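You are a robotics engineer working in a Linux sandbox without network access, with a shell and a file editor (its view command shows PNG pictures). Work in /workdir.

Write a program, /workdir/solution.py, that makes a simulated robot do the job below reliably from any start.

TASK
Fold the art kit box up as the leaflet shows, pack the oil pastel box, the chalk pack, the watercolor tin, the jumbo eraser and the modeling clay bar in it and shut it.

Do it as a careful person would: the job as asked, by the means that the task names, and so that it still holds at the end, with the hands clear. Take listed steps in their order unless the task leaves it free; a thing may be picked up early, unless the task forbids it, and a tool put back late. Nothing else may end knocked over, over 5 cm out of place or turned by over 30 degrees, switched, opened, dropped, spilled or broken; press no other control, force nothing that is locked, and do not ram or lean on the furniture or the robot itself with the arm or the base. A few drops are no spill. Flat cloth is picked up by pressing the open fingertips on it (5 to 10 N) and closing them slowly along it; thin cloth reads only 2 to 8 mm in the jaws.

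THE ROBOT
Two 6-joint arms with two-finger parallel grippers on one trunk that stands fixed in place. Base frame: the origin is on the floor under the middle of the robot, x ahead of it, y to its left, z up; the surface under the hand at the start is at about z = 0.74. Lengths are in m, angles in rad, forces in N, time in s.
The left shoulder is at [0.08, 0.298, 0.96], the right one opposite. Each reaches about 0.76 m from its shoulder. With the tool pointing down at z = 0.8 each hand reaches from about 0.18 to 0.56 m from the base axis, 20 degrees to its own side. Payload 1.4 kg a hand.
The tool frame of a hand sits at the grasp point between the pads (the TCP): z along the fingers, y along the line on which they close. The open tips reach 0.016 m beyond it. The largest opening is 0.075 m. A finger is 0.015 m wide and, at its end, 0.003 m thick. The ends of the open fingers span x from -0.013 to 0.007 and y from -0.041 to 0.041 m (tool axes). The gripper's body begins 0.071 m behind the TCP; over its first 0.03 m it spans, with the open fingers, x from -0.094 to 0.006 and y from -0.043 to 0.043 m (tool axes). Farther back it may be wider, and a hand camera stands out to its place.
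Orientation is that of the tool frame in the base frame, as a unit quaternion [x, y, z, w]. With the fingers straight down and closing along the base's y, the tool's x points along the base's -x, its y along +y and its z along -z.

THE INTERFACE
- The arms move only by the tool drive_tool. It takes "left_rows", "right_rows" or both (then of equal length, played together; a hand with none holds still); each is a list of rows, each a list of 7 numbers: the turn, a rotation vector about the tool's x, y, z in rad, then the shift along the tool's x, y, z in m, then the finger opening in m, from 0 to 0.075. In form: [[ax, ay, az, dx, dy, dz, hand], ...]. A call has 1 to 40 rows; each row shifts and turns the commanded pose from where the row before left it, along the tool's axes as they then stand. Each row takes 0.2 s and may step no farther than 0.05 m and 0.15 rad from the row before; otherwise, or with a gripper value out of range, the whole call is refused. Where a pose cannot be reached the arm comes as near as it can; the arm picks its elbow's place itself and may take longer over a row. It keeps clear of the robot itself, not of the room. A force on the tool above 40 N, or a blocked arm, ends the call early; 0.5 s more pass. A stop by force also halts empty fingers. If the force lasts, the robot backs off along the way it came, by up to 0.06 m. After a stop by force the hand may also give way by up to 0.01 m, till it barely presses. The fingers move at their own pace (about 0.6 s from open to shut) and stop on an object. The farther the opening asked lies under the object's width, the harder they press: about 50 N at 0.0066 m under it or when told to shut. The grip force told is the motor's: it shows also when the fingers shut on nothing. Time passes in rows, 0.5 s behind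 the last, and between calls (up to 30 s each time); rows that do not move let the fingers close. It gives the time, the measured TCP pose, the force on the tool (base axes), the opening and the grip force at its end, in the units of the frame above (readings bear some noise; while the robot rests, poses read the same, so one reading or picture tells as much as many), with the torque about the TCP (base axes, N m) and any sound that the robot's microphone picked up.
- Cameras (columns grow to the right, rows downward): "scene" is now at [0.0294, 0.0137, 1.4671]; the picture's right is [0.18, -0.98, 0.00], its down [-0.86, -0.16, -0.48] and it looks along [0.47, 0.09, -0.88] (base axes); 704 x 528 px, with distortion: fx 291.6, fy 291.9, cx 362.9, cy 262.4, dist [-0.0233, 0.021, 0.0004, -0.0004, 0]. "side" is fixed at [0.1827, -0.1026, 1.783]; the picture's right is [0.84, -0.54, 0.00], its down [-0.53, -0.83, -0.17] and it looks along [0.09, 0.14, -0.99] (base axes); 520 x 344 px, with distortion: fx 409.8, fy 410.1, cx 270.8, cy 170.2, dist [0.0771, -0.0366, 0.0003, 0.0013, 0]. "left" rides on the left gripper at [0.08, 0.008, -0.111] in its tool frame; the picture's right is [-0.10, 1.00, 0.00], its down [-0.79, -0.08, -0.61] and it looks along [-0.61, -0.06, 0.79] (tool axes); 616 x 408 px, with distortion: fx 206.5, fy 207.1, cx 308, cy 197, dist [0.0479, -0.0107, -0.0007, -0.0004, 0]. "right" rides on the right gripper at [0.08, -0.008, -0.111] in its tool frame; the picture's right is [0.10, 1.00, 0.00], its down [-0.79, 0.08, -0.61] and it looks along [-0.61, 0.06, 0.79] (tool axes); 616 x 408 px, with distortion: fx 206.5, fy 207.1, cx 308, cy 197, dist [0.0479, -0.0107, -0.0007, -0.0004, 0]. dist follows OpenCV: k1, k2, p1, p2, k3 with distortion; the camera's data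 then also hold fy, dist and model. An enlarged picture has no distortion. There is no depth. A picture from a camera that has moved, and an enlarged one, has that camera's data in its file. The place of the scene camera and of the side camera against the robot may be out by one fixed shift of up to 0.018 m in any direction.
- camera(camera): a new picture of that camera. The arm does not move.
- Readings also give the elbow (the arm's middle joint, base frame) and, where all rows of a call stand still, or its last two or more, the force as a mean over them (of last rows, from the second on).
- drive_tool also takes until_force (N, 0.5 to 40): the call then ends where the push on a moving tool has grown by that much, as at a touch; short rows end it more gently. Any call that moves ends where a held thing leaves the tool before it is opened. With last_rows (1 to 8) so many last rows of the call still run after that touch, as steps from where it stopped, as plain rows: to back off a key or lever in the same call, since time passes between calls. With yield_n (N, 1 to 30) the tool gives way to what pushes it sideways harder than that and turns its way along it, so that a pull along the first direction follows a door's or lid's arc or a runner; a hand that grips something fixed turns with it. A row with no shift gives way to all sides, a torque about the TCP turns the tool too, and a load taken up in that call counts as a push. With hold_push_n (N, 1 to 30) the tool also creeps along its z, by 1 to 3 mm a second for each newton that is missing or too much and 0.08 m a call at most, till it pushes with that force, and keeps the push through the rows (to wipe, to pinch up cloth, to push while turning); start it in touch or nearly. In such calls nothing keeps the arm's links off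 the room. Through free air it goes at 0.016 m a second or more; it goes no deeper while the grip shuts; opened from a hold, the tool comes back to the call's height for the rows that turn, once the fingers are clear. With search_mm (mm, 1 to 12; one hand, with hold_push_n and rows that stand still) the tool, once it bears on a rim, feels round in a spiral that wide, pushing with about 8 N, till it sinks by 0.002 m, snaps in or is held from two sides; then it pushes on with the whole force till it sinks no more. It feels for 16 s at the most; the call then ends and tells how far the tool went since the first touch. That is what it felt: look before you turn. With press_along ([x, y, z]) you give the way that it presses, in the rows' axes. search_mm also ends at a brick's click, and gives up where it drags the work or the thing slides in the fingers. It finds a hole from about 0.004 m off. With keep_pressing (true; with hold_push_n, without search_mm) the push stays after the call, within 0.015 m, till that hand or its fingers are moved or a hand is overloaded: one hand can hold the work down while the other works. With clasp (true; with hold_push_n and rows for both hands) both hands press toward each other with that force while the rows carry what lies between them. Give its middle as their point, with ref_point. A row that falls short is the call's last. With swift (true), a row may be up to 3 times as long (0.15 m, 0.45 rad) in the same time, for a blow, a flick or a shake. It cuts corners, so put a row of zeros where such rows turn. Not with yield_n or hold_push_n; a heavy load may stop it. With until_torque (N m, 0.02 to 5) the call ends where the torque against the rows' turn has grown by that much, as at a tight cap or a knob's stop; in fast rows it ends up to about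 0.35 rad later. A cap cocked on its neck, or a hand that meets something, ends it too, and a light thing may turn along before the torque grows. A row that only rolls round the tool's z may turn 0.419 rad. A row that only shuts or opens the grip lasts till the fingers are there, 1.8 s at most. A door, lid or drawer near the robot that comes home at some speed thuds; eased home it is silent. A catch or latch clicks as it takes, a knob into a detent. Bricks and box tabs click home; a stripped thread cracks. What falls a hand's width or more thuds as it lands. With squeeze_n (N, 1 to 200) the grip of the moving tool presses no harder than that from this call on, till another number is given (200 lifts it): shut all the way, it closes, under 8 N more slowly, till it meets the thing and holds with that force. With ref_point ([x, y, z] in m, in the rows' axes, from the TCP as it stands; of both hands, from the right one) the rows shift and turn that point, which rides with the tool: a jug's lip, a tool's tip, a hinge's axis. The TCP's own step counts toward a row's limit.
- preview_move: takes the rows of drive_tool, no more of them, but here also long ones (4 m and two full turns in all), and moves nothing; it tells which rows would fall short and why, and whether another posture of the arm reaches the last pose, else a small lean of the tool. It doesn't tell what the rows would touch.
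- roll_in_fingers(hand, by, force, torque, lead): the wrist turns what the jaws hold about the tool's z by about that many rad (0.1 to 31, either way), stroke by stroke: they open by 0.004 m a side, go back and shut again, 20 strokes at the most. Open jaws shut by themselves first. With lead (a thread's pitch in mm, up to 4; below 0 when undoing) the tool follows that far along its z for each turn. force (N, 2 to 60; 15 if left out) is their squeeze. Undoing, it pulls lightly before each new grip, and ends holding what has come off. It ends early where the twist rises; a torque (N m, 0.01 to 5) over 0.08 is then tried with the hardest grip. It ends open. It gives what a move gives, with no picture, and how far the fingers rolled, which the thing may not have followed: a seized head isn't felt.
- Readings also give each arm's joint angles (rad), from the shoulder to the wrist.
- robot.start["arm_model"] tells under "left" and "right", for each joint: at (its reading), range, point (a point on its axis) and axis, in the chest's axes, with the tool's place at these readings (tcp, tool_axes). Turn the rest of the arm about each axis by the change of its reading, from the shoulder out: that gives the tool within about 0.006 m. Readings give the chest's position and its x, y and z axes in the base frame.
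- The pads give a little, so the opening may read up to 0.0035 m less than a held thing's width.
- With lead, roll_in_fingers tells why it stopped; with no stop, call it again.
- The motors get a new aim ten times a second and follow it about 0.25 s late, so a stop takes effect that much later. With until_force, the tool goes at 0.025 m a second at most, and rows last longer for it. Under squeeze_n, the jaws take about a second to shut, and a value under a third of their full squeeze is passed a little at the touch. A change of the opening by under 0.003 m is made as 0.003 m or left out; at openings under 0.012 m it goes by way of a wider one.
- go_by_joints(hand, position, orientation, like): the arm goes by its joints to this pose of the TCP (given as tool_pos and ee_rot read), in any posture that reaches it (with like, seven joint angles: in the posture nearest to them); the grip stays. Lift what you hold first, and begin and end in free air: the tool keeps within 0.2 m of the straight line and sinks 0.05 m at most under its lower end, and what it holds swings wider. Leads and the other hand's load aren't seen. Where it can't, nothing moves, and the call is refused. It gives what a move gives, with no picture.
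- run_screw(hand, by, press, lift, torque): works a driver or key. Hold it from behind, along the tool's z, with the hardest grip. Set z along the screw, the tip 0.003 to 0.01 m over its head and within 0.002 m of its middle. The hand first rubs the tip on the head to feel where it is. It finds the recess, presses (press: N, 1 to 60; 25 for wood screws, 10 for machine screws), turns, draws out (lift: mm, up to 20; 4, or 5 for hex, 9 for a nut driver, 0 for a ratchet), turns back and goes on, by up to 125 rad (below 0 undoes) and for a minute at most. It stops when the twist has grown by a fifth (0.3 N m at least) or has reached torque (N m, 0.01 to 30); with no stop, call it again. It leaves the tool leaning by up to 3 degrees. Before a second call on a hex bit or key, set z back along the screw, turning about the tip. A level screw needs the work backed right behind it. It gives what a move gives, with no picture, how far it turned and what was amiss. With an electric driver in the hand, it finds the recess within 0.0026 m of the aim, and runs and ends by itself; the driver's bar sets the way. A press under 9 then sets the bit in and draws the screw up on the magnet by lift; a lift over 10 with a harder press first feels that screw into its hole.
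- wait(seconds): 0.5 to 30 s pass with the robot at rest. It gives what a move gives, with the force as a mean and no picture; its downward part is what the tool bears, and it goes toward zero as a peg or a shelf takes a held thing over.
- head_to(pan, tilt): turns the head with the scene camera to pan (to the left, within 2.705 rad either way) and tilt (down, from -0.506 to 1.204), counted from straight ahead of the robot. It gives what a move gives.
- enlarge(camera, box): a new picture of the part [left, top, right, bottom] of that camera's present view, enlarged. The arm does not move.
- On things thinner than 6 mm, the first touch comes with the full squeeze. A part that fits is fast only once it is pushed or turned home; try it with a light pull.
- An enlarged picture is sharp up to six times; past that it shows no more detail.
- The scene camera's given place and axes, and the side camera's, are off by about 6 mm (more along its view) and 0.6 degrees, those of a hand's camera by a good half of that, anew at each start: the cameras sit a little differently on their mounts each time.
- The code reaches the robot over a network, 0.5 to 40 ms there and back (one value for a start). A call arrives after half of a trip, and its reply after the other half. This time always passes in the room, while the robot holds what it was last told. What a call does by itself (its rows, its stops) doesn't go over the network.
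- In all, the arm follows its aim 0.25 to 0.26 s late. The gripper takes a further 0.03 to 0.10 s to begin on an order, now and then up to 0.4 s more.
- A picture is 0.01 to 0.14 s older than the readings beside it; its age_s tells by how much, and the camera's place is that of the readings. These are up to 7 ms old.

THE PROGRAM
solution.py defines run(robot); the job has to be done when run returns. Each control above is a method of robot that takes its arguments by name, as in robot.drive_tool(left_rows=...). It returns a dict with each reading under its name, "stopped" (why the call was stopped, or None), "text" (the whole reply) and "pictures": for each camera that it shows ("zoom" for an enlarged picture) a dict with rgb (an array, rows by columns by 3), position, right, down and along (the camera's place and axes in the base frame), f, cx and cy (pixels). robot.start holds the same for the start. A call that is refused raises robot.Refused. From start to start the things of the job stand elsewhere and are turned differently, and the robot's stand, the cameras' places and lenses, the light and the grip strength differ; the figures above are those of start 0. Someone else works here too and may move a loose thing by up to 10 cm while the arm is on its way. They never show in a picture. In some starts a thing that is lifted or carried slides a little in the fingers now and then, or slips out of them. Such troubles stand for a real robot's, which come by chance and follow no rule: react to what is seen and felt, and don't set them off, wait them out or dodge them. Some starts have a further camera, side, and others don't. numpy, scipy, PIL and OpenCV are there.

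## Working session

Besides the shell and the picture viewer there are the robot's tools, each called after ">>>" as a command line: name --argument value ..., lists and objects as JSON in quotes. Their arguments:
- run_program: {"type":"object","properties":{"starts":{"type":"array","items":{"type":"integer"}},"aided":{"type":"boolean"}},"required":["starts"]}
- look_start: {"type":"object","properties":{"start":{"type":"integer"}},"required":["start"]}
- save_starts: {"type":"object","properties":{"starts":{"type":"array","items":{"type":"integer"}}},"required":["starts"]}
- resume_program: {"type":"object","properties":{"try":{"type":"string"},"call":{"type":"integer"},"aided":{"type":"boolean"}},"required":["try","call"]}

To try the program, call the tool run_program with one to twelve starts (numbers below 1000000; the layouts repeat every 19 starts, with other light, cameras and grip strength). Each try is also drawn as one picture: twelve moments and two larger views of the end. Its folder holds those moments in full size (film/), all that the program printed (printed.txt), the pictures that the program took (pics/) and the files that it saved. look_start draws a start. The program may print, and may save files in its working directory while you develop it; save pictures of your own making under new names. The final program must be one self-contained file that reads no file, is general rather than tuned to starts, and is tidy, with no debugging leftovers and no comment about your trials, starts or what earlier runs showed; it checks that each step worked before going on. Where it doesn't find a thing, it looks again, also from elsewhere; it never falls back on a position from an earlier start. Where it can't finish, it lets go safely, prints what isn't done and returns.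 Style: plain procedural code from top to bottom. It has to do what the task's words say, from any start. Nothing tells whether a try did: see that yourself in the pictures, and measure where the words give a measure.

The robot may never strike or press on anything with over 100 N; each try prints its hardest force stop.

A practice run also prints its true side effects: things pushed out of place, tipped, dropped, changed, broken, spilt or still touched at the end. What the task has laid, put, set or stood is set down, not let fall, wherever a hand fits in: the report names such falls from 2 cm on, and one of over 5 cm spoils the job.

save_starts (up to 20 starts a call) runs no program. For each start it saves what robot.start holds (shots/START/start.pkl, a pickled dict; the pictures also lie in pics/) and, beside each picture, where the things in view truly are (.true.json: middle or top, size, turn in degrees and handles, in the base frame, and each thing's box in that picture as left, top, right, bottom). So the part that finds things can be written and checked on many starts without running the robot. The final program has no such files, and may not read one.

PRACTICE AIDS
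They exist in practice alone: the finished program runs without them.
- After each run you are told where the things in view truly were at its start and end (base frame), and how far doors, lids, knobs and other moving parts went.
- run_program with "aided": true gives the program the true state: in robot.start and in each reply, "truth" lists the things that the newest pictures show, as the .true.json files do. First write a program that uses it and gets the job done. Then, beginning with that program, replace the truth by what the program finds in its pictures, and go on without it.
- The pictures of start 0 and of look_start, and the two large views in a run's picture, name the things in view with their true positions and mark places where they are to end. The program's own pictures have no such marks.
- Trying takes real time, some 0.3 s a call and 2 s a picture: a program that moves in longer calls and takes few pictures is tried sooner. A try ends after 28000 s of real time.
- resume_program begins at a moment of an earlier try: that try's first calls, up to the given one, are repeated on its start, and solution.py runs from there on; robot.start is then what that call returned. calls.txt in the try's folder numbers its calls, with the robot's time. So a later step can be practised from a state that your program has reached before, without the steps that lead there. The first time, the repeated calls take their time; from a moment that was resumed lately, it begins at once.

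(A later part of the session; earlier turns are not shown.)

```bash
cd /workdir/src; wc -l *.py; cat e_fold.py
```

```text
   172 a_arm.py
    97 b_box.py
   386 c_move.py
   382 d_see.py
   446 e_fold.py
   300 f_pack.py
    95 g_main.py
     5 x1.py
    14 x10.py
     3 x11.py
    23 x12.py
     9 x13.py
     8 x14.py
     7 x15.py
    35 x16.py
     5 x2.py
    32 x3.py
    36 x4.py
    12 x5.py
     5 x6.py
    33 x7.py
     2 x8.py
    16 x9.py
   162 z_dev.py
  2285 total

# ---------------------------------------------------------------- folding

def pad(point, out, along, lean, slant, yaw=0, w=75, force=(0, 0, 0), other=(0, 0, 0)):
    """The pad of the finger on the side `out` at a point. The tool's x lies about along `along`;
    the wrist leans by `lean` toward `out` and by `slant` toward `along`."""
    out, along = swing(yaw, out, along), swing(yaw, along, -out)
    down = swing(slant, -Z, -along)
    R = axes(swing(lean, down, -out), swing(slant, along, -Z))
    return stop(point, R, w, force, np.sign(R[:, 1] @ out), other)


def press_on(hand, spot, R, force):
    """Set the shut fingers gently on a spot and lean on it."""
    spot = spot + S['floor'][hand] * Z
    move(hand, *[stop(spot + z * Z, R) for z in (9, 6.5, 4, 1.5, -1)], stop(spot, R, force=force))
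    return lambda f: stop(spot, R, force=f)


def plan_stroke(after, ways, spots, force, step=30, sweeps=(), in_line=False):
    """Of these ways (cost, hand, stops) take the best, while the other hand holds the box on one of the spots.
    `after` holds the angles that the creases should keep."""
    tops = [(*thing['slot'], CARD + thing['size'][2], 0) for name, thing in SUPPLIES.items() if name in S['packed'] and thing['squeeze'] > 10]
    spots, force = (tops, force * 10 / np.linalg.norm(force)) if tops else (spots, force)
    cloud = box_cloud(*[S['angles'] | angles for angles in ({}, *sweeps)])
    cost, hand, stops, spot, R = choose(ways, spots, force, cloud, in_line)
    return dict(action=make_stroke, cost=cost, hand=hand, stops=stops, spot=spot, R=R, force=force, step=step, after=after)


def shifted(stops, mm):
    """All stops of a stroke, so much higher."""
    return {stage: [dict(p, T=raised(p, mm)['T']) for p in path] for stage, path in stops.items()}


def make_stroke(hand, stops, spot, R, force, step, **_):
    holder = OTHER[hand]
    travel({hand: stops['near'][0], holder: stop(spot + 12 * Z, R)})
    held = stop(spot + S['floor'][holder] * Z, R, force=force)
    rehearse(*[{hand: stops[stage], holder: [held]} for stage in ('land', 'push', 'fold', 'seat') if stage in stops])
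    hold = press_on(holder, spot, R, force * Z)
    if 'land' in stops:
        move(hand, *stops['land'], step=3)
    if 'feel' in stops:
        move(hand, *stops['feel'], rest=1)
        off = np.clip(fingertip(hand)[2] - S['floor'][hand], -8, 8)
        S['floor'][hand] += off / 2
        stops = shifted(stops, off)
    go({hand: stops['push'], holder: [hold(force * Z), hold(force)]}, step)
    move(hand, *stops['fold'], step=step)
    for p in stops.get('seat', []):
        move(hand, p, step=8, rest=3)
    go({hand: stops['leave'], holder: [hold(force * [0.5, 0.5, 1]), hold(force * Z)]})
    move(holder, hold(0 * Z), raised(hold(0 * Z), 10))


def lift_ways(out, hinge, length, places, radial, tangential, top):
    """Ways to catch the edge of a flat panel with the tip of a pad and bend it up by `top` degrees."""
    def stops(hand, along, place, slant):
        def at(angle, force=(0, 0, 0), off=0, up=0):
            point = (hinge + off) * out + place * np.cross(Z, out) + length * swing(angle, out)
            return pad(point + (up + S['floor'][hand]) * Z, out, along, 6, slant, 12 * np.sign(slant), 75, force)

        def pushing(angle, share=1):
            return at(angle, share * (min(0.2 + angle / 18, 1) * tangential * swing(angle + 90, out)
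                                      - radial * swing(angle, out)))

        return dict(near=[at(0, off=11, up=12)], land=[at(0, off=11, up=-1.5)], feel=[at(0, -5 * Z, off=11)],
                    push=[at(0, -2 * Z, off=3, up=-1), at(0, -2 * Z - radial * out, up=-1)],
                    fold=[pushing(a) for a in np.linspace(0, top, 8)[1:]],
                    leave=[pushing(0.7 * top, 0.4), at(top / 2), at(top / 2, off=10)])

    return [(abs(slant - 4) / 25 + abs(place) / 100, hand, stops(hand, s * np.cross(Z, out), place, slant))
            for hand in HANDS for s in (1, -1) for place in places for slant in (8, 15, -8)]


def side_stops(hand, out, along, v, slant, now):
    """A pad catches the edge of a side wall, which stands at `now` degrees, and presses it nearly flat on the floor."""
    edge = 52.6
    height = edge * np.sin(np.radians(now))
    depth = min(height, 12)

    def at(angle, force=(0, 0, 0), off=0, up=0, w=75):
        radius = edge - (depth + 2) * (angle > 90)
        point = (SIDE_U + off) * out + v * V + radius * swing(angle, out) - depth * (angle <= 90) * Z
        return pad(point + (up + S['floor'][hand]) * Z, out, along, 6, slant, 12 * np.sign(slant), w, force)

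    def pushing(angle, radial, tangential):
        force = tangential * swing(angle + 90, out) - radial * swing(angle, out)
        return at(angle, force, up=2 * (angle > 90), w=np.interp(angle, [75, 120], [75, 34]))

    down = 2 * Z * (height <= depth)
    return dict(near=[at(now, off=9, up=12)], land=[at(now, off=9, up=-1.5)],
                push=[at(now, -down, off=3, up=-1), at(now, -down / 2 - 5 * out, up=-1)],
                fold=[pushing(a, np.clip(5 / np.tan(np.radians(a)), 1.5, 8), min(1 + (a - now) / 4, 5.3))
                      for a in np.r_[now + 8:124:12]]
                + [pushing(133, 2, 6.5), pushing(141, 3, 11), pushing(149, 3, 15)] + [pushing(156, 3, 17)] * 35,
                leave=[pushing(135, 1, 5), pushing(110, 0, 2), at(80, w=40), at(80, off=12, up=5, w=40)])


def floor_spots(out, depths, widths=(-30, 0, 30)):
    """Spots on the box's floor, so far toward `out`; the farther, the better."""
    return [(*(d * out + w * np.cross(Z, out) + CARD * Z), (max(depths) - d) / 200 + abs(w) / 100)
            for d in depths for w in widths]


def plan_side(side):
    out, now = U if side == 'far' else -U, S['angles'][side]
    if now < 6:
        return plan_stroke({side: 14}, lift_ways(out, SIDE_U, 52.6, (-60, -30, 0, 30, 60), 9.5, 5.5, 48),
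                           floor_spots(out, (-45, -10, 25), range(-60, 61, 20)), 6 * out - 18 * Z, in_line=True)
    ways = [(abs(slant - 4) / 25 + abs(v) / 100, hand, side_stops(hand, out, along, v, slant, now))
            for hand in HANDS for along in (V, -V) for v in (-60, -30, 0, 30, 60) for slant in (8, 16, 24, -8, -16)]
    return plan_stroke({side: 86, side + ' front': -28, side + ' back': -28}, ways, floor_spots(out, (-70, -45, -20)), 3 * out - 14 * Z)


def ear_stops(out, end, along, lean, slant, roll, now):
    """The outer finger sweeps the ear in from `now` degrees, the inner one takes over, and both pinch it against its wall."""
    R = axes(swing(lean, swing(slant, -Z, -along), -out), swing(roll, swing(slant, along, -Z), out))
    middle = 103 + 12 * np.tan(np.radians(lean))
    lead = 5 + 20 * np.tan(np.radians(45 - slant)) if along @ end > 0 else 6

    def at(u, v, z, w, push=0, angle=0):
        return stop(u * out + (v + lead) * end + z * Z, R, w, push * swing(angle, -out, -end))

    def around(angle, radius, z):
        return at(*([77, EAR_V] + radius * swing(angle, V, -U)[:2]), z, 70)

    first = np.clip(1.55 * now, -135, -60)
    return dict(near=[around(first, 55, 65)],
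                push=[around(first, 55, 20)] + [around(a, 46, 20) for a in np.arange(first + 25, -55, 25)] + [at(100, 128, 18, 60)],
                fold=[at(84, 130, 18, 56, 1), at(68, 126, 18, 46, 1.2, 25), at(56, 112, 20, 38, 1.2, 55),
                      at(50, 82, 24, 38, 1.2, 90), at(54, 112, 24, 42), at(62, 140, 24, 50), at(118, 140, 26, 66),
                      at(116, 116, 28, 70, 1, 60), at(113, 92, 32, 72, 1.5, 80),
                      at(112, 75, 32, 68, 1.5, 90), at(middle, 58, 31, 55, 1.2, 90),
                      at(middle, 48, 30, 35, 0.6, 90)] + [at(middle, 48, 30, 17)] * 3,
                leave=[at(middle, 58, 30, 55), at(111, 80, 32, 70), at(112, 102, 34, 72), at(112, 106, 78, 72)])


def plan_ear(ear):
    out, end = U if 'far' in ear else -U, V if 'front' in ear else -V
    ways = [(max(5 - lean, 0) / 10 + max(lean - 5, 0) / 20 + abs(roll) / 25 + abs(tilt - (30 if s > 0 else 10)) / 20, hand,
             ear_stops(out, end, s * end, lean, s * tilt, roll, S['angles'][ear]))
            for hand in HANDS for s in (1, -1) for lean in (0, -8, 8, -16, 16) for tilt in (25, 15, 35, 5, -5)
            for roll in (0, -15, 15)]
    spots = [(*(u * out + v * end + CARD * Z), np.hypot(u, v) / 150) for u in (-50, 0) for v in (-50, -10)]
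    return plan_stroke({ear: 83}, ways, spots, -12 * Z, 15)


def inner_wall(u, front, top, inner, radius):
    """A point on the inner wall, so far from its crease."""
    return (u * U + FRONT_V * V + CARD / 2 * Z + WALL * swing(front, V) + 6.4 * swing(front + top, V)
            + radius * swing(front + top + inner, V))


def crease_stops(hand, along, u, slant):
    """The jaws slip over the inner wall; one fingertip holds the front wall down while they bend its top crease."""
    _, v, z = inner_wall(u, *[S['angles'][name] for name in ('front', 'top', 'inner')], 50.2) - FRONT_V * V
    now, length = np.degrees(np.arctan2(z, v)), np.hypot(v, z)

    def edge(angle, depth, lean, w, radial=0, tangential=0, off=0):
        point = u * U + (FRONT_V + off) * V + length * swing(angle, V) - depth * swing(lean, Z, V)
        force = tangential * swing(angle + 90, V) - radial * swing(angle, V)
        return pad(point + S['floor'][hand] * Z, V, along, lean, slant, 0, w, force)

    def wall(angle, radius, lean, w, down=0, up=0):
        point = u * U + FRONT_V * V + radius * swing(angle, V) + (CARD + up + S['floor'][hand]) * Z
        return pad(point, -V, along, -lean, slant, 0, w, -down * Z)

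    return dict(near=[edge(now, -2, 6, 60, off=10)], land=[edge(now, 12, 6, 60, off=10)],
                push=[edge(now, 12, 6, 60, off=3), edge(now, 12, 6, 60, 3)],
                fold=[edge(now + 12, 12, 14, 60, 4, 2.5), edge(now / 2 + 38, 14, 14, 60, 2, 2.7), edge(62, 14, 10, 56, 1, 2.7)]
                + [edge(80, 14, 6, 50, 0.5, 2.7)] * 8 + [edge(55, 18, 20, 50, 0, 1), edge(29, 22, 38, 50)]
                + [wall(53, 42, 38, 42), wall(37, 42, 37, 34, 1), wall(27, 42, 28, 30, 4), wall(14, 42, 13, 26, 7),
                   wall(0, 43, 0, 22, 10), wall(0, 48, 0, 11, 10)] + [wall(0, 53, 0, 0, 9)] * 3 + [wall(0, 53, -22, 0, 9)] * 8,
                leave=[wall(0, 53, 0, 0, 5), wall(0, 48, 4, 25, 2), wall(0, 42, 8, 55, up=8), wall(0, 42, 8, 55, up=85)])


def raise_stops(hand, along, u, slant):
    """A pad against the creased top of the front wall stands that wall up."""
    now = [S['angles'][name] for name in ('front', 'top', 'inner')]
    outside = max(inner_wall(u, *now, r)[1] for r in (0, 53)) + 10

    def at(v, z, force=(0, 0, 0)):
        return pad([u, v, z + S['floor'][hand]], V, along, 5, slant, 0, 75, force)

    def pushing(angle, inward):
        _, v, z = inner_wall(u, angle, 0, 0, -6.4)
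        return at(v + 1.5 + 15 / np.tan(np.radians(angle)) * (angle > 85), max(z - 17, 3), max(2 - angle / 30, 0) * Z - inward * V)

    first = max(now[0] + 8, 22)
    low = max(WALL * np.sin(np.radians(first)) - 15.5, 3)
    return dict(near=[at(outside, 45)], push=[at(outside, low), at(outside - 15, low, -V)],
                fold=[pushing(first, 5), pushing(first, 9), pushing(first, 9)]
                + [pushing(a, np.interp(a, [40, 70], [9, 6.5])) for a in np.linspace(first, 82, 7)[1:]],
                leave=[pushing(62, 3), pushing(45, 0), at(146, 40), at(150, 100)])


def roll_stops(hand, along, u, slant):
    """The outer finger stands the front wall up and backs it; the inner one takes the inner wall over and down."""
    def at(v, z, lean, w, push=0, other=(0, 0), down=0):
        return pad([u, v, z + S['floor'][hand]], V, along, lean, slant, 0, w, [0, -push, -down], [0, *other])

    free = at(105, 27, 0, 34)
    return dict(near=[at(180, 58, 50, 54)], push=[at(180, 33, 50, 54), at(164, 33, 50, 54)],
                fold=[at(135, 32, 50, 54, 0, (-1.5, -0.3)), at(110, 31, 50, 54, 0, (-2, -1.5)),
                      at(93, 29, 51, 54, 5, (-1.5, -1.5)), at(93, 29, 41, 53, 4, (-0.5, -4)),
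                      at(93, 28, 31, 52, 2.5, (0, -6.5)), at(93, 27, 18, 47, 3, (3, -8.5)),
                      at(93, 26, 3, 38, 7, (5, -8)), at(100, 25, -14, 34, 9, (7.5, -7)),
                      at(99, 25, -14, 22, 9, (8, -7)), at(94, 25, -12, 8, 1, down=8), at(94, 25, -12, 8, 1, down=8)],
                seat=[at(97, 25, -17, 12, 1, down=10), at(100, 26, -21, 15, 1, down=12), at(103, 27, -25, 18, 1, down=14), at(105, 27, -25, 22, 1, down=14), at(106, 27, -25, 26, 1, down=8)],
                leave=[at(107, 27, -15, 32), free, raised(free, 55), raised(free, 90)])


def plan_front(_):
    def ways(stops, slants):
        return [(abs(slant) / 20 + abs(u) / 60, hand, stops(hand, along, u, slant))
                for hand in HANDS for along in (U, -U) for u in (-25, 0, 25) for slant in slants]

    front, top = S['angles']['front'], S['angles']['top']
    if on_panel('inner', (0, 201))[2] < 13:
        return plan_stroke(dict(front=10, top=4, inner=3), lift_ways(V, FRONT_V, 109.7, (-25, 0, 25), 9, 3, 44),
                           floor_spots(V, (-20, 5, 30)), 5 * V - 18 * Z, in_line=True)
    if top < 42:
        return plan_stroke(dict(front=10, top=54, inner=3), ways(crease_stops, (0, 8, -8, 16, -16)),
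                           floor_spots(V, (-50, -25, 0)), 2 * V - 16 * Z, 15)
    if front < 30:
        return plan_stroke(dict(front=43, top=55, inner=3), ways(raise_stops, (0, 10, -10, 20, -20)),
                           floor_spots(V, (-60, -40, -20)), 3 * V - 18 * Z, 15)
    return plan_stroke(LATCHED, ways(roll_stops, (0, 10, -10, 20, -20)), floor_spots(V, (-65, -45)), 2 * V - 18 * Z, 15)


def on_panel(name, point, **angles):
    """Where a point (u, v) of the flat blank has gone, with these creases at other angles than now."""
    return carry(panel_frames(S['angles'] | angles)[name], [*point, CARD / 2])


def lid_stops(hand, along, u, slant, lean):
    """A pad goes under the flap and bends the lid up; then the jaws take the flap and draw the back wall after it."""
    def at(back, lid, w=75, push=0, pull=0, off=0, depth=26):
        angle = back + lid
        leaning = np.interp(angle, [20, 64, 90], [lean, 27, 4])
        edge = on_panel('flap', (u, -361.7), back=back, lid=lid)
        point = edge - depth * swing(max(angle, 90 - leaning), -V) - (1.5 + off) * swing(leaning, V)
        point[2] = max(point[2], 10) + S['floor'][hand]
        return pad(point, -V, along, leaning, slant, 0, w, push * swing(angle + 90, -V) + pull * swing(angle, -V))

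    now = S['angles']['back'], S['angles']['lid']
    return dict(near=[at(*now, off=22, depth=-20)], push=[at(*now, off=22), at(*now, off=5)],
                fold=[at(*state, push=1.2) for state in np.linspace([now[0], now[1] + 8, 75], [8, 56, 30], 7)]
                + [at(8, 56, 0, 1)] * 4 + [at(*state, 0, 1, 7.5) for state in np.linspace([14, 52], [66, 24], 5)]
                + [at(66, 24, 0, 1, 7.5)] * 12,
                leave=[at(50, 26, 0, 0.3, 1), at(32, 28, 0)] + [at(32, 28, 50, off=22)] * 2 + [at(32, 28, 50, off=22, depth=-25)])


def behind_lid(u, back, lid, along_lid, off=0):
    """A point behind the lid's outer face, so far from its hinge."""
    return on_panel('lid', (u, -144.8 - along_lid), back=back, lid=lid) - (1.5 + off) * swing(back + lid + 90, -V)


def back_stops(hand, along, u, slant, lean):
    """The shut fingers push the lid upright, come in low behind it, wedge the back wall up and press it home."""
    def at(v, z, push=0):
        return pad([u, v, z + S['floor'][hand]], -V, along, lean, slant, 0, 0, push * V)

    def on_lid(*place, push=0):
        return at(*behind_lid(u, *place)[1:], push)

    now = S['angles']['back'], S['angles']['lid']
    low = np.clip(WALL * np.sin(np.radians(now[0])) - 5, 8, 16)
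    return dict(near=[on_lid(*now, 240, 30)], push=[on_lid(*now, 195, 30), on_lid(*now, 190, 10)],
                fold=[on_lid(*place, push=0.6) for place in ((32, 35, 190), (44, 46, 185), (46, 42, 125))]
                + [at(-155, 75, 0.6), at(-163, low + 6, 0.6), at(-150, low, 1), at(-135, low, 2), at(-120, low + 6, 4),
                   at(-108, 30, 5.5), at(-100, 36, 6.5)] + [at(-93, 40, 8.5)] * 32,
                leave=[at(-110, 34, 4), at(-150, 30), at(-205, 60), at(-250, 130)])


def plan_back(_):
    spots = floor_spots(-V, (-55, -35, -10, 20))
    flat = max(S['angles'][name] for name in ('far wing', 'near wing', 'flap')) < 35
    if flat and on_panel('flap', (0, -361.7))[2] < 18:
        return plan_stroke(dict(back=4, lid=5), lift_ways(-V, FRONT_V, 270, (-40, 0, 40), 5, 1.3, 36), spots, -2 * V - 16 * Z)
    if flat and S['angles']['back'] < 13:
        ways = [(abs(slant) / 20 + abs(u) / 100 + (50 - lean) / 20, hand, lid_stops(hand, along, u, slant, lean))
                for hand in HANDS for along in (U, -U) for u in (-40, 0, 40) for slant in (0, 12, -12, 24, -24)
                for lean in (50, 40, 30)]
        return plan_stroke(dict(back=20, lid=23), ways, floor_spots(-V, (-5, 15, 40)), -20 * Z, sweeps=[dict(back=80, lid=12)])
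    ways = [(abs(slant) / 20 + abs(u) / 60 + abs(45 - lean) / 10, hand, back_stops(hand, along, u, slant, lean))
            for hand in HANDS for along in (U, -U) for u in (-30, 0, 30) for slant in (0, 12, -12, 24, -24)
            for lean in (45, 38)]
    return plan_stroke(dict(back=42, lid=27), ways, spots, -3 * V - 20 * Z, sweeps=[dict(back=91, lid=a) for a in (0, 22)])


def lid_axes(**angles):
    """The direction from the lid's hinge to its flap, and the normal of its inner face."""
    frame = panel_frames(S['angles'] | angles)['lid']
    return -frame[:3, 1], frame[:3, 2]


def wing_bend_stops(name, tilt, facing, first, last):
    """The jaws take a wing by its top corner and turn it about its crease."""
    out, (up, inward) = PANELS[name][2], lid_axes()
    root = on_panel('lid', (107 * out[0], -276 + tilt / 4))

    def at(tool, wing, w, back=0):
        along = swing(tool, out, inward)
        R = axes(-swing(tilt, up, along), facing * swing(tilt, along, -up))
        return stop(root + (27 - tilt / 15) * swing(wing, out, inward) - back * R[:, 2], R, w)

    now = S['angles'][name]
    first = max(first, now)
    return dict(near=[at(first, now, 50, 50)], push=[at(first, now, 50), at(first, now, 50)],
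                fold=[at(first, (first + now) / 2, 20)] + [at(first, first, 0)] * 3
                + [at(a, a, 0) for a in np.linspace(first, last, 9)[1:]] + [at(last, last, 0)] * 10,
                leave=[at(a, a, 0) for a in np.linspace(last, 70, 4)] + [at(70, 70, 36)] * 2 + [at(70, 70, 36, 55)])


def wing_press_stops(name, tilt, facing, first):
    """The back of one finger pushes a wing upright by its edge; the hand, turned by `first` degrees at the start,
    turns till the other finger is behind the lid, and they press the wing flat against the lid."""
    out, (up, inward) = PANELS[name][2], lid_axes()
    root = on_panel('lid', (107 * out[0], -279 + tilt / 4))

    def at(beyond, over, turned, w, push=0, lift=0):
        if turned > first:
            turned, w = first, np.interp(first, [26, 52, 78], [46, 40, 22])
        along = swing(turned, out, inward)
        R = axes(-swing(tilt, up, along), facing * swing(tilt, along, -up))
        over -= 20 * np.tan(np.radians(tilt)) * np.sin(np.radians(turned)) * (facing < 0)
        point = root + beyond * out + over * inward + 6 * abs(R[:, 2] @ up) * along - lift * R[:, 2]
        return stop(point, R, w, -push * out, np.sign(R[:, 1] @ swing(turned + 90, out, inward)))

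    return dict(near=[at(44, 27, 78, 20, lift=35)], push=[at(44, 27, 78, 20)],
                fold=[at(20, 26, 78, 20, 0.8), at(9, 26, 78, 24, 1.7), at(6, 25, 52, 40, 1.9), at(5, 25, 26, 44, 2),
                      at(2, 25, 0, 40, 2.2), at(-13, 24, 0, 33, 5), at(-24, 19, 0, 25, 5.5), at(-29, 10, 0, 12, 3.5)]
                + [at(-29, 5, 0, 0, 1.5)] * 15,
                leave=[at(-26, 25, 0, 30), at(-10, 48, 0, 60), at(10, 55, 0, 70), at(25, 55, 0, 70, lift=40)])


def flap_stops(along, u, slant, low):
    """The jaws take the flap and turn it about its crease, while the lid leans back to `low` degrees."""
    back, lid, now = (S['angles'][name] for name in ('back', 'lid', 'flap'))

    def at(flap, w, away=0):
        give = max(back + lid - low, 0) * np.clip((flap - now) / 55, 0, 1) / 2
        angles = dict(back=back - give, lid=lid - give, flap=flap)
        frame = panel_frames(S['angles'] | angles)['flap']
        R = axes(swing(slant, frame[:3, 1], -along), swing(slant, along, frame[:3, 1]))
        return stop(on_panel('flap', (u, -339), **angles) - away * R[:, 2], R, w)

    return dict(near=[at(now, 60, 50)], push=[at(now, 60), at(now, 60)],
                fold=[at(now, 0)] * 4 + [at(a, 0) for a in np.linspace(now, 118, 7)[1:]] + [at(118, 0)] * 12,
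                leave=[at(85, 0), at(58, 0), at(58, 50), at(58, 50), at(58, 50, 50)])


def plan_wing(wing):
    out, spots = PANELS[wing][2], floor_spots(-V, (-10, 20, 50), (-50, 0, 50))
    if S['angles']['back'] < 30:
        return plan_back('back')
    if S['angles'][wing] < 55:
        ways = [(first / 60 + (130 - last) / 20, hand, wing_bend_stops(wing, tilt, facing, first, last))
                for hand in HANDS for tilt, facing in ((0, -1), (15, -1), (30, -1), (45, 1), (60, 1))
                for first in (0, 20, 40) for last in (130, 120)]
        return plan_stroke({wing: 70}, ways, spots, -20 * Z, 20)
    ways = [(max(3 * (95 - S['angles'][wing]) - first, 0) / 15 + first / 200 + (facing < 0) * tilt / 20, hand,
             wing_press_stops(wing, tilt, facing, first))
            for hand in HANDS for tilt, facing in ((0, -1), (8, -1), (15, -1), (35, 1), (45, 1), (60, 1))
            for first in (78, 60, 40, 10)]
    return plan_stroke({wing: 99}, ways, spots, 2 * out - 20 * Z, 20)


def plan_flap(_):
    ways = [(abs(slant) / 20 + abs(u) / 50 + (low - 20) / 20, hand, flap_stops(along, u, slant, low))
            for hand in HANDS for along in (U, -U) for u in (-40, 0, 40) for slant in (0, 15, -15) for low in (50, 35, 20)]
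    return plan_stroke(dict(back=5, lid=22, flap=58), ways, floor_spots(-V, (-50, -20, 10), (-50, 0, 50)), -12 * Z, 20)


def reopen_stops(hand, along, u, slant):
    """The shut fingers draw a lid that has sprung up back by its flap and lay it flat."""
    def at(back, lid, over, push=0):
        point = behind_lid(u, back, lid, 166, -3 - over) + S['floor'][hand] * Z
        return pad(point, V, along, 5, slant, 0, 0, -push * swing(back + lid + 90, -V))

    back, lid = S['angles']['back'], S['angles']['lid']
    return dict(near=[raised(at(back, lid, 62), 15)], push=[at(back, lid, 62)],
                fold=[at(0.7 * back, 0.8 * lid, 30, 0.5), at(0.35 * back, 0.7 * lid, 15, 0.8), at(2, 0.5 * lid, 3, 1)] + [at(0, 3, 0, 1.5)] * 8,
                leave=[at(5, 25, 5), at(25, 35, 25), at(25, 35, 65)])


def shut_stops(hand, along, u, slant):
    """The upper finger raises the lid, bears on it near its hinge till the back wall is up, and slides on to its middle."""
    def at(back, lid, along_lid, push=0, off=0, lean=45, w=52, slide=0):
        point = behind_lid(u, back, lid, along_lid, off) + S['floor'][hand] * Z
        return pad(point, V, along, -lean, slant, 0, w, push * (swing(back + lid + 90, -V) + slide * swing(back + lid, -V)))

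    def bearing(lid, push, off=0):
        return at(89, lid, 100, push, off, np.interp(lid, [58, 90], [40, 27]), 0, 0.3)

    back, lid = S['angles']['back'], S['angles']['lid']
    return dict(near=[at(back, lid, 205, off=21, lean=32)], push=[at(back, lid, 172, off=21, lean=38), at(back, lid, 165, off=8, lean=40)],
                fold=[at(b, a, d, f, 3) for b, a, d, f in ((30, 35, 165, 0.4), (48, 47, 160, 0.6), (52, 44, 100, 0.8), (58, 42, 38, 2),
                                                           (74, 44, 36, 3), (90, 48, 36, 4.4), (90, 56, 38, 5))],
                slide=[at(90, 58, 48, 4.6, 1, 42, 34, 0.6), at(90, 60, 70, 3.4, 0, 40, 0, 0.7), at(90, 62, 104, 2.4, 0, 40, 0, 0.7)],
                dip=[bearing(66, 2.8)], sweep=[bearing(66, 3), bearing(66, 3.4), bearing(66, 3.8)],
                down=[bearing(70, 4.8), bearing(75, 6.5), bearing(82, 9), bearing(88, 10.5)],
                home=[bearing(89, 10)] * 2 + [bearing(93, 9)],
                leave=[bearing(91, 0), bearing(90, 0, 50)])


def guide_stops(hand, along, u, slant):
    """The fingers back the front wall; then the back of one guides the flap in behind that wall."""
    def at(v, z, w=0, lean=22, push=0):
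        return pad([u, v, z + S['floor'][hand]], -V, along, -lean, slant, 0, w, -push * V)

    return dict(near=[at(115, 75, 0, 40)], push=[at(115, 42, 0, 40), at(99, 42, 0, 40), at(98, 42, 0, 40, 0.8)],
                fold=[at(96, 42, 0, 40, push) for push in (0.8, 0.8, 0.8, 1.2, 1.8, 2.2, 2.4)],
                slide=[at(95, 42, 0, 40, push) for push in (3.4, 2.6, 1.6)],
                dip=[at(130, 50, 0, 40), at(135, 102, 68)],
                sweep=[at(105, 96, 68), at(89, 86, 68, push=1.4), at(75, 80, 68, push=2.7)],
                down=[at(74, 66, 68, push=2.9), at(74, 57, 68, push=2.9), at(75, 57, 68, push=2.8), at(77, 58, 68, push=2.4)],
                home=[at(85, 84, 68, push=0.8), at(112, 90, 68)], leave=[at(120, 110, 68)])


def plan_shut(_):
    """Shut the lid; first open one that has sprung up again, and make up for a wing or flap that has come unfolded."""
    def ways(hand, stops, places):
        return [(abs(slant) / 20 + abs(u) / 40, hand, stops(hand, along, u, slant))
                for along in (U, -U) for u in places for slant in (0, 12, -12, 24, -24)]

    wing = min(('far wing', 'near wing'), key=S['angles'].get)
    if S['angles']['lid'] > 38:
        return plan_stroke(dict(back=12, lid=28), ways('right', reopen_stops, (-20, 0, 20)), floor_spots(V, (40, 60), (-50, 0, 50)), V - 14 * Z, 15)
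    if S['angles'][wing] < 84:
        return plan_wing(wing)
    if S['angles']['flap'] < 48:
        return plan_flap('flap')
    right = reachable(ways('right', shut_stops, (-20, 0, 20)))[0]
    u = in_box(carry(right[2]['push'][0]['T'], TIP))[0]
    left = reachable(ways('left', guide_stops, (u,)))[0]
    return dict(action=shut, cost=right[0] + left[0], right=right[2], left=left[2], after=dict(back=88, lid=94, flap=86))


def shut(right, left, **_):
    travel({'right': right['near'][0], 'left': left['near'][0]})
    rehearse(*[{'right': right[stage], 'left': left[stage]} for stage in ('push', 'fold', 'slide', 'dip', 'sweep', 'down')])
    for stage, step, rest in (('push', 15, 0), ('fold', 15, 0), ('slide', 10, 0), ('dip', 12, 2), ('sweep', 6, 2), ('down', 3, 5), ('home', 6, 4), ('leave', 15, 0)):
        go({'right': right[stage], 'left': left[stage]}, step, rest)
```

```bash
cd /workdir/src; cat g_main.py; cat final.sh; grep -n "def drag" -A95 f_pack.py
```

```text
# ---------------------------------------------------------------- the job

FOLDING_PLACE, PACKING_PLACE = (0.405, -0.1, -8), (0.42, -0.08, -26)      # where the arms reach best: x, y, degrees
TIME_ALLOWED = 2400


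def fold(least, planner, place):
    """Work on these creases till each is seen to keep its least angle."""
    moves = 0
    for tries_left in range(14 + 3 * len(least), -1, -1):
        names = [name for name in least if S['angles'][name] < least[name]]
        if not names:
            return
        if not tries_left or S['reading']['time'] > TIME_ALLOWED:
            raise Trouble('could not fold ' + ', '.join(names))
        before, moved, expected, goal = S['angles'], ['back', 'lid'] * int(S['angles']['lid'] > 9), {}, None
        try:
            plan, goal = best_plan(planner, names, place, moves)
            if goal is None:
                moved += list(plan['after'])
                plan['action'](**plan)
                expected = plan['after']
            else:
                move_box(goal)
        except Trouble:
            let_go()
        look(moved, expected)
        moves = 0 if goal is None else moves + 1
        if any(S['angles'][name] > before[name] + 3 for name in expected):
            S['failures'] = 0
        elif moves != 1:
            S['failures'] += 1


def pack_supplies():
    """Pack what is not yet in the box, the things within reach first, till all are seen inside."""
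    for tries_left in range(12, -1, -1):
        seen = find_supplies(set(SUPPLIES) - S['packed'], True) | find_supplies(S['packed'], False)
        S['packed'] = S['packed'] - set(seen) | set(filter(lies_in_box, seen))
        loose = [name for name in SUPPLIES if name not in S['packed']]
        if not loose:
            return
        if not tries_left or S['reading']['time'] > TIME_ALLOWED:
            raise Trouble('could not pack the ' + ', '.join(loose))
        before, out_of_reach = len(S['packed']), []
        try:
            for name in filter(seen.__contains__, sorted(loose, key=S['missed'].__contains__)):
                try:
                    pack(name)
                except NoPosture:
                    out_of_reach.append(name)
            if out_of_reach:
                bring_in_reach(min(out_of_reach, key=lambda name: abs(S['supplies'][name][0, 3] - 0.4)))
        except Trouble:
            let_go()
        S['failures'] = 0 if len(S['packed']) > before else S['failures'] + 0.5
        look()


def shut_box():
    """Shut the lid, and see that it is still shut a while later."""
    fold({'lid': 74}, plan_shut, PACKING_PLACE)
    call('wait', seconds=8)
    look(['back', 'lid'])
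    fold({'lid': 74}, plan_shut, PACKING_PLACE)


STEPS = [
    ('find the blank', calibrate),
    ('find the supplies', find_supplies, SUPPLIES, False),
    ('fold the sides up', fold, {'far': 76, 'near': 76}, plan_side, FOLDING_PLACE),
    ('fold the ears in', fold, dict.fromkeys(('far front', 'near back', 'near front', 'far back'), 55), plan_ear, FOLDING_PLACE),
    ('fold the front wall over and latch it', fold, {'inner': 80}, plan_front, FOLDING_PLACE),
    ('lift the lid', fold, {'back': 13}, plan_back, FOLDING_PLACE),
    ('fold the back wall up', fold, {'back': 34}, plan_back, PACKING_PLACE),
    ('fold the wings in', fold, {'far wing': 84, 'near wing': 84}, plan_wing, PACKING_PLACE),
    ('fold the flap in', fold, {'flap': 48}, plan_flap, PACKING_PLACE),
    ('pack the supplies', pack_supplies),
    ('shut the box', shut_box)]


def run(robot):
    begin(robot)
    for k, (_, action, *arguments) in enumerate(STEPS):
        try:
            action(*arguments)
        except Trouble as trouble:
            print(f'Stopped: {trouble}. Not done: ' + '; '.join(step[0] for step in STEPS[k:]) + '.')
            let_go()
            with suppress(Trouble):
                park()
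            return
    print('The box is folded, packed and shut.')
#!/bin/bash
cd /workdir; cat src/a_arm.py src/b_box.py src/c_move.py src/d_see.py src/e_fold.py src/f_pack.py src/g_main.py > solution.py
python3 -m pyflakes solution.py; python3 -m py_compile solution.py; wc -l solution.py; grep -n "print(\| st(\|ints(" solution.py
5:def drag(spots, shift, push, hover=0):
6-    """Press the shut fingers on one of these spots, or hold them so high over it, and draw them along by `shift`."""
7-    ways, cloud = [], box_cloud(S['angles'])
8-    for hand in HANDS:
9-        options = holds(hand, spots, -push * Z, cloud, 0.006)
10-        for k in range(0, len(options['cost']), len(options['cost']) // 120 + 1):
11-            spot, R = options['spot'][k] + (hover + S['floor'][hand]) * Z, options['R'][k]
12-            pull = push * (0.4 * unit(shift) - Z)
13-            ways.append((options['cost'][k], hand, dict(
14-                near=[stop(spot + (14 + hover) * Z, R)], land=[stop(spot + z * Z, R) for z in (9, 6.5, 4, 1.5, -1)],
15-                pull=[stop(spot, R, force=-push * Z), stop(spot, R, force=pull), stop(spot + shift, R, force=pull)],
16-                leave=[stop(spot + shift, R, force=-push * Z), stop(spot + shift, R),
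17-                       stop(spot + shift - hover * unit(shift) + (15 + hover) * Z, R)])))
18-    _, hand, way, _ = reachable(ways)[0]
19-    travel({hand: way['near'][0], OTHER[hand]: parked(OTHER[hand])})
20-    rehearse({hand: way['land'] + way['pull']})
21-    move(hand, *way['land'], *way['pull'], *way['leave'], step=8)
22-
23-
24-def carry_box(goal):
25-    """Take the box by a side wall and slide it to this place."""
26-    shifts = [between(S['box'], goal, t) @ np.linalg.inv(S['box']) for t in np.linspace(0, 1.08, 6)]
27-
28-    def stops(hand, side, along, v, slant):
29-        point = on_panel(side, ((SIDE_U + 29) * (1 if side == 'far' else -1), v)) + S['floor'][hand] * Z
30-        grip = stop(point, axes(swing(slant, -Z, -along), swing(slant, along, -Z)))
31-        way = [dict(grip, T=shift @ grip['T']) for shift in shifts]
32-        return dict(near=[raised(grip, 45, 40)], take=[raised(grip, 0, 40)] + [grip] * 4, slide=way,
33-                    leave=[raised(way[-1], 0, 30)] * 3 + [raised(way[-1], 45, 30)])
34-
35-    def with_lid(cost, hand, stops, c):
36-        ends = np.array([c[0, 1], carry(np.linalg.inv(shifts[-1]), c[0, -2])])
37-        return cost + 200 * max(0.015 - (lid.query(ends)[0] - RADII).min(), 0)
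38-
39-    lid = box_cloud(S['angles'], names=('lid', 'flap', 'far wing', 'near wing'))
40-    ways = reachable([(abs(slant - 10) / 20 + abs(v) / 40, hand, stops(hand, side, along, v, slant))
41-                      for side in ('far', 'near') if S['angles'][side] > 70 for hand in HANDS
42-                      for along in (V, -V) for v in (-20, 0, 20) for slant in (-10, 0, 10, 20, 30)])
43-    _, hand, way, _ = min(ways, key=lambda way: with_lid(*way))
44-    travel({hand: way['near'][0], OTHER[hand]: parked(OTHER[hand])})
45-    rehearse({hand: way['take'] + way['slide']})
46-    move(hand, *way['take'], *way['slide'], *way['leave'], step=15)
47-
48-
49-def has_wall():
50-    return max(S['angles']['far'], S['angles']['near']) > 70
51-
52-
53-def move_box(goal):
54-    if has_wall():
55-        carry_box(goal)
56-    else:
57-        drag([(u, v, CARD, np.hypot(u, v + 70) / 80) for u in (-40, 0) for v in (-70, -30, 10)], in_box(goal[:3, 3]), 8)
58-    S['box'] = goal
59-
60-
61-def place_costs(places, best):
62-    """How unfit these places (x, y, degrees) are for the box: off the best one, or too near the other things."""
63-    boxes = pose(turn(2, np.radians(places[:, 2])), places * [1, 1, 0] + TABLE * Z)
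64-    rim = carry(frames_for(angle_row())[RIM_PANEL], RIM)[::3]
65-    points = carry(boxes[:, None], rim / 1000)
66-    costs = np.linalg.norm((places - best) / [0.025, 0.04, 10], axis=1) + 200 * np.maximum(0.015 - leaflet_gap(points).min(1), 0)
67-    if S['mat']:
68-        mat = np.concatenate([carry(T, grid(span(0.07, 0.02), span(0.02, 0.02), [0])) for T in S['mat'].values()])
69-        gaps = cKDTree(mat[:, :2]).query(points[:, rim[:, 2] < 40, :2], distance_upper_bound=0.05)[0].min(1)
70-        costs += 200 * np.maximum((0.03 if S['angles']['top'] < 25 else 0.015) - gaps, 0) + 15 * (gaps < 0.01)
71-    return boxes, costs
72-
73-
74-def best_plan(planner, names, best, moves):
75-    """The plan for folding one of these creases, and the place where the box should lie for it."""
76-    here = S['box']
77-    now = np.array([*here[:2, 3], np.degrees(np.arctan2(here[1, 0], here[0, 0]))])
78-    places = np.r_[[now], grid(np.arange(max(0.33, S['first x'] - 0.09), 0.47, 0.0125), np.arange(-0.26, -0.06, 0.02),
79-                               np.arange(-36, 13, 4.) if has_wall() else now[2:])]
80-    boxes, costs = place_costs(places, best)
81-    costs[1:] += (1.5 if has_wall() else 5) + 2 * moves + whim(len(costs) - 1) - S['failures']
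82-    found, tried = (np.inf,), []
83-    for k in np.argsort(costs):
84-        if costs[k] + 1.5 > found[0] or len(tried) >= (10 if found[0] < 7.5 else 36):
85-            break
86-        if k == 0 or all(np.abs((places[k] - other) / [0.02, 0.03, 7]).max() > 1 for other in tried):
87-            tried.append(places[k])
88-            S['box'] = boxes[k]
89-            for name in names:
90-                with suppress(Trouble):
91-                    plan = planner(name)
92-                    found = min(found, (costs[k] + plan['cost'], plan, boxes[k] if k else None), key=lambda f: f[0])
93-                    if plan['cost'] < 2.5:
94-                        break
95-    S['box'] = here
96-    if len(found) == 1:
97-        raise NoPosture('no posture found')
98-    return found[1:]
99-
100-
```

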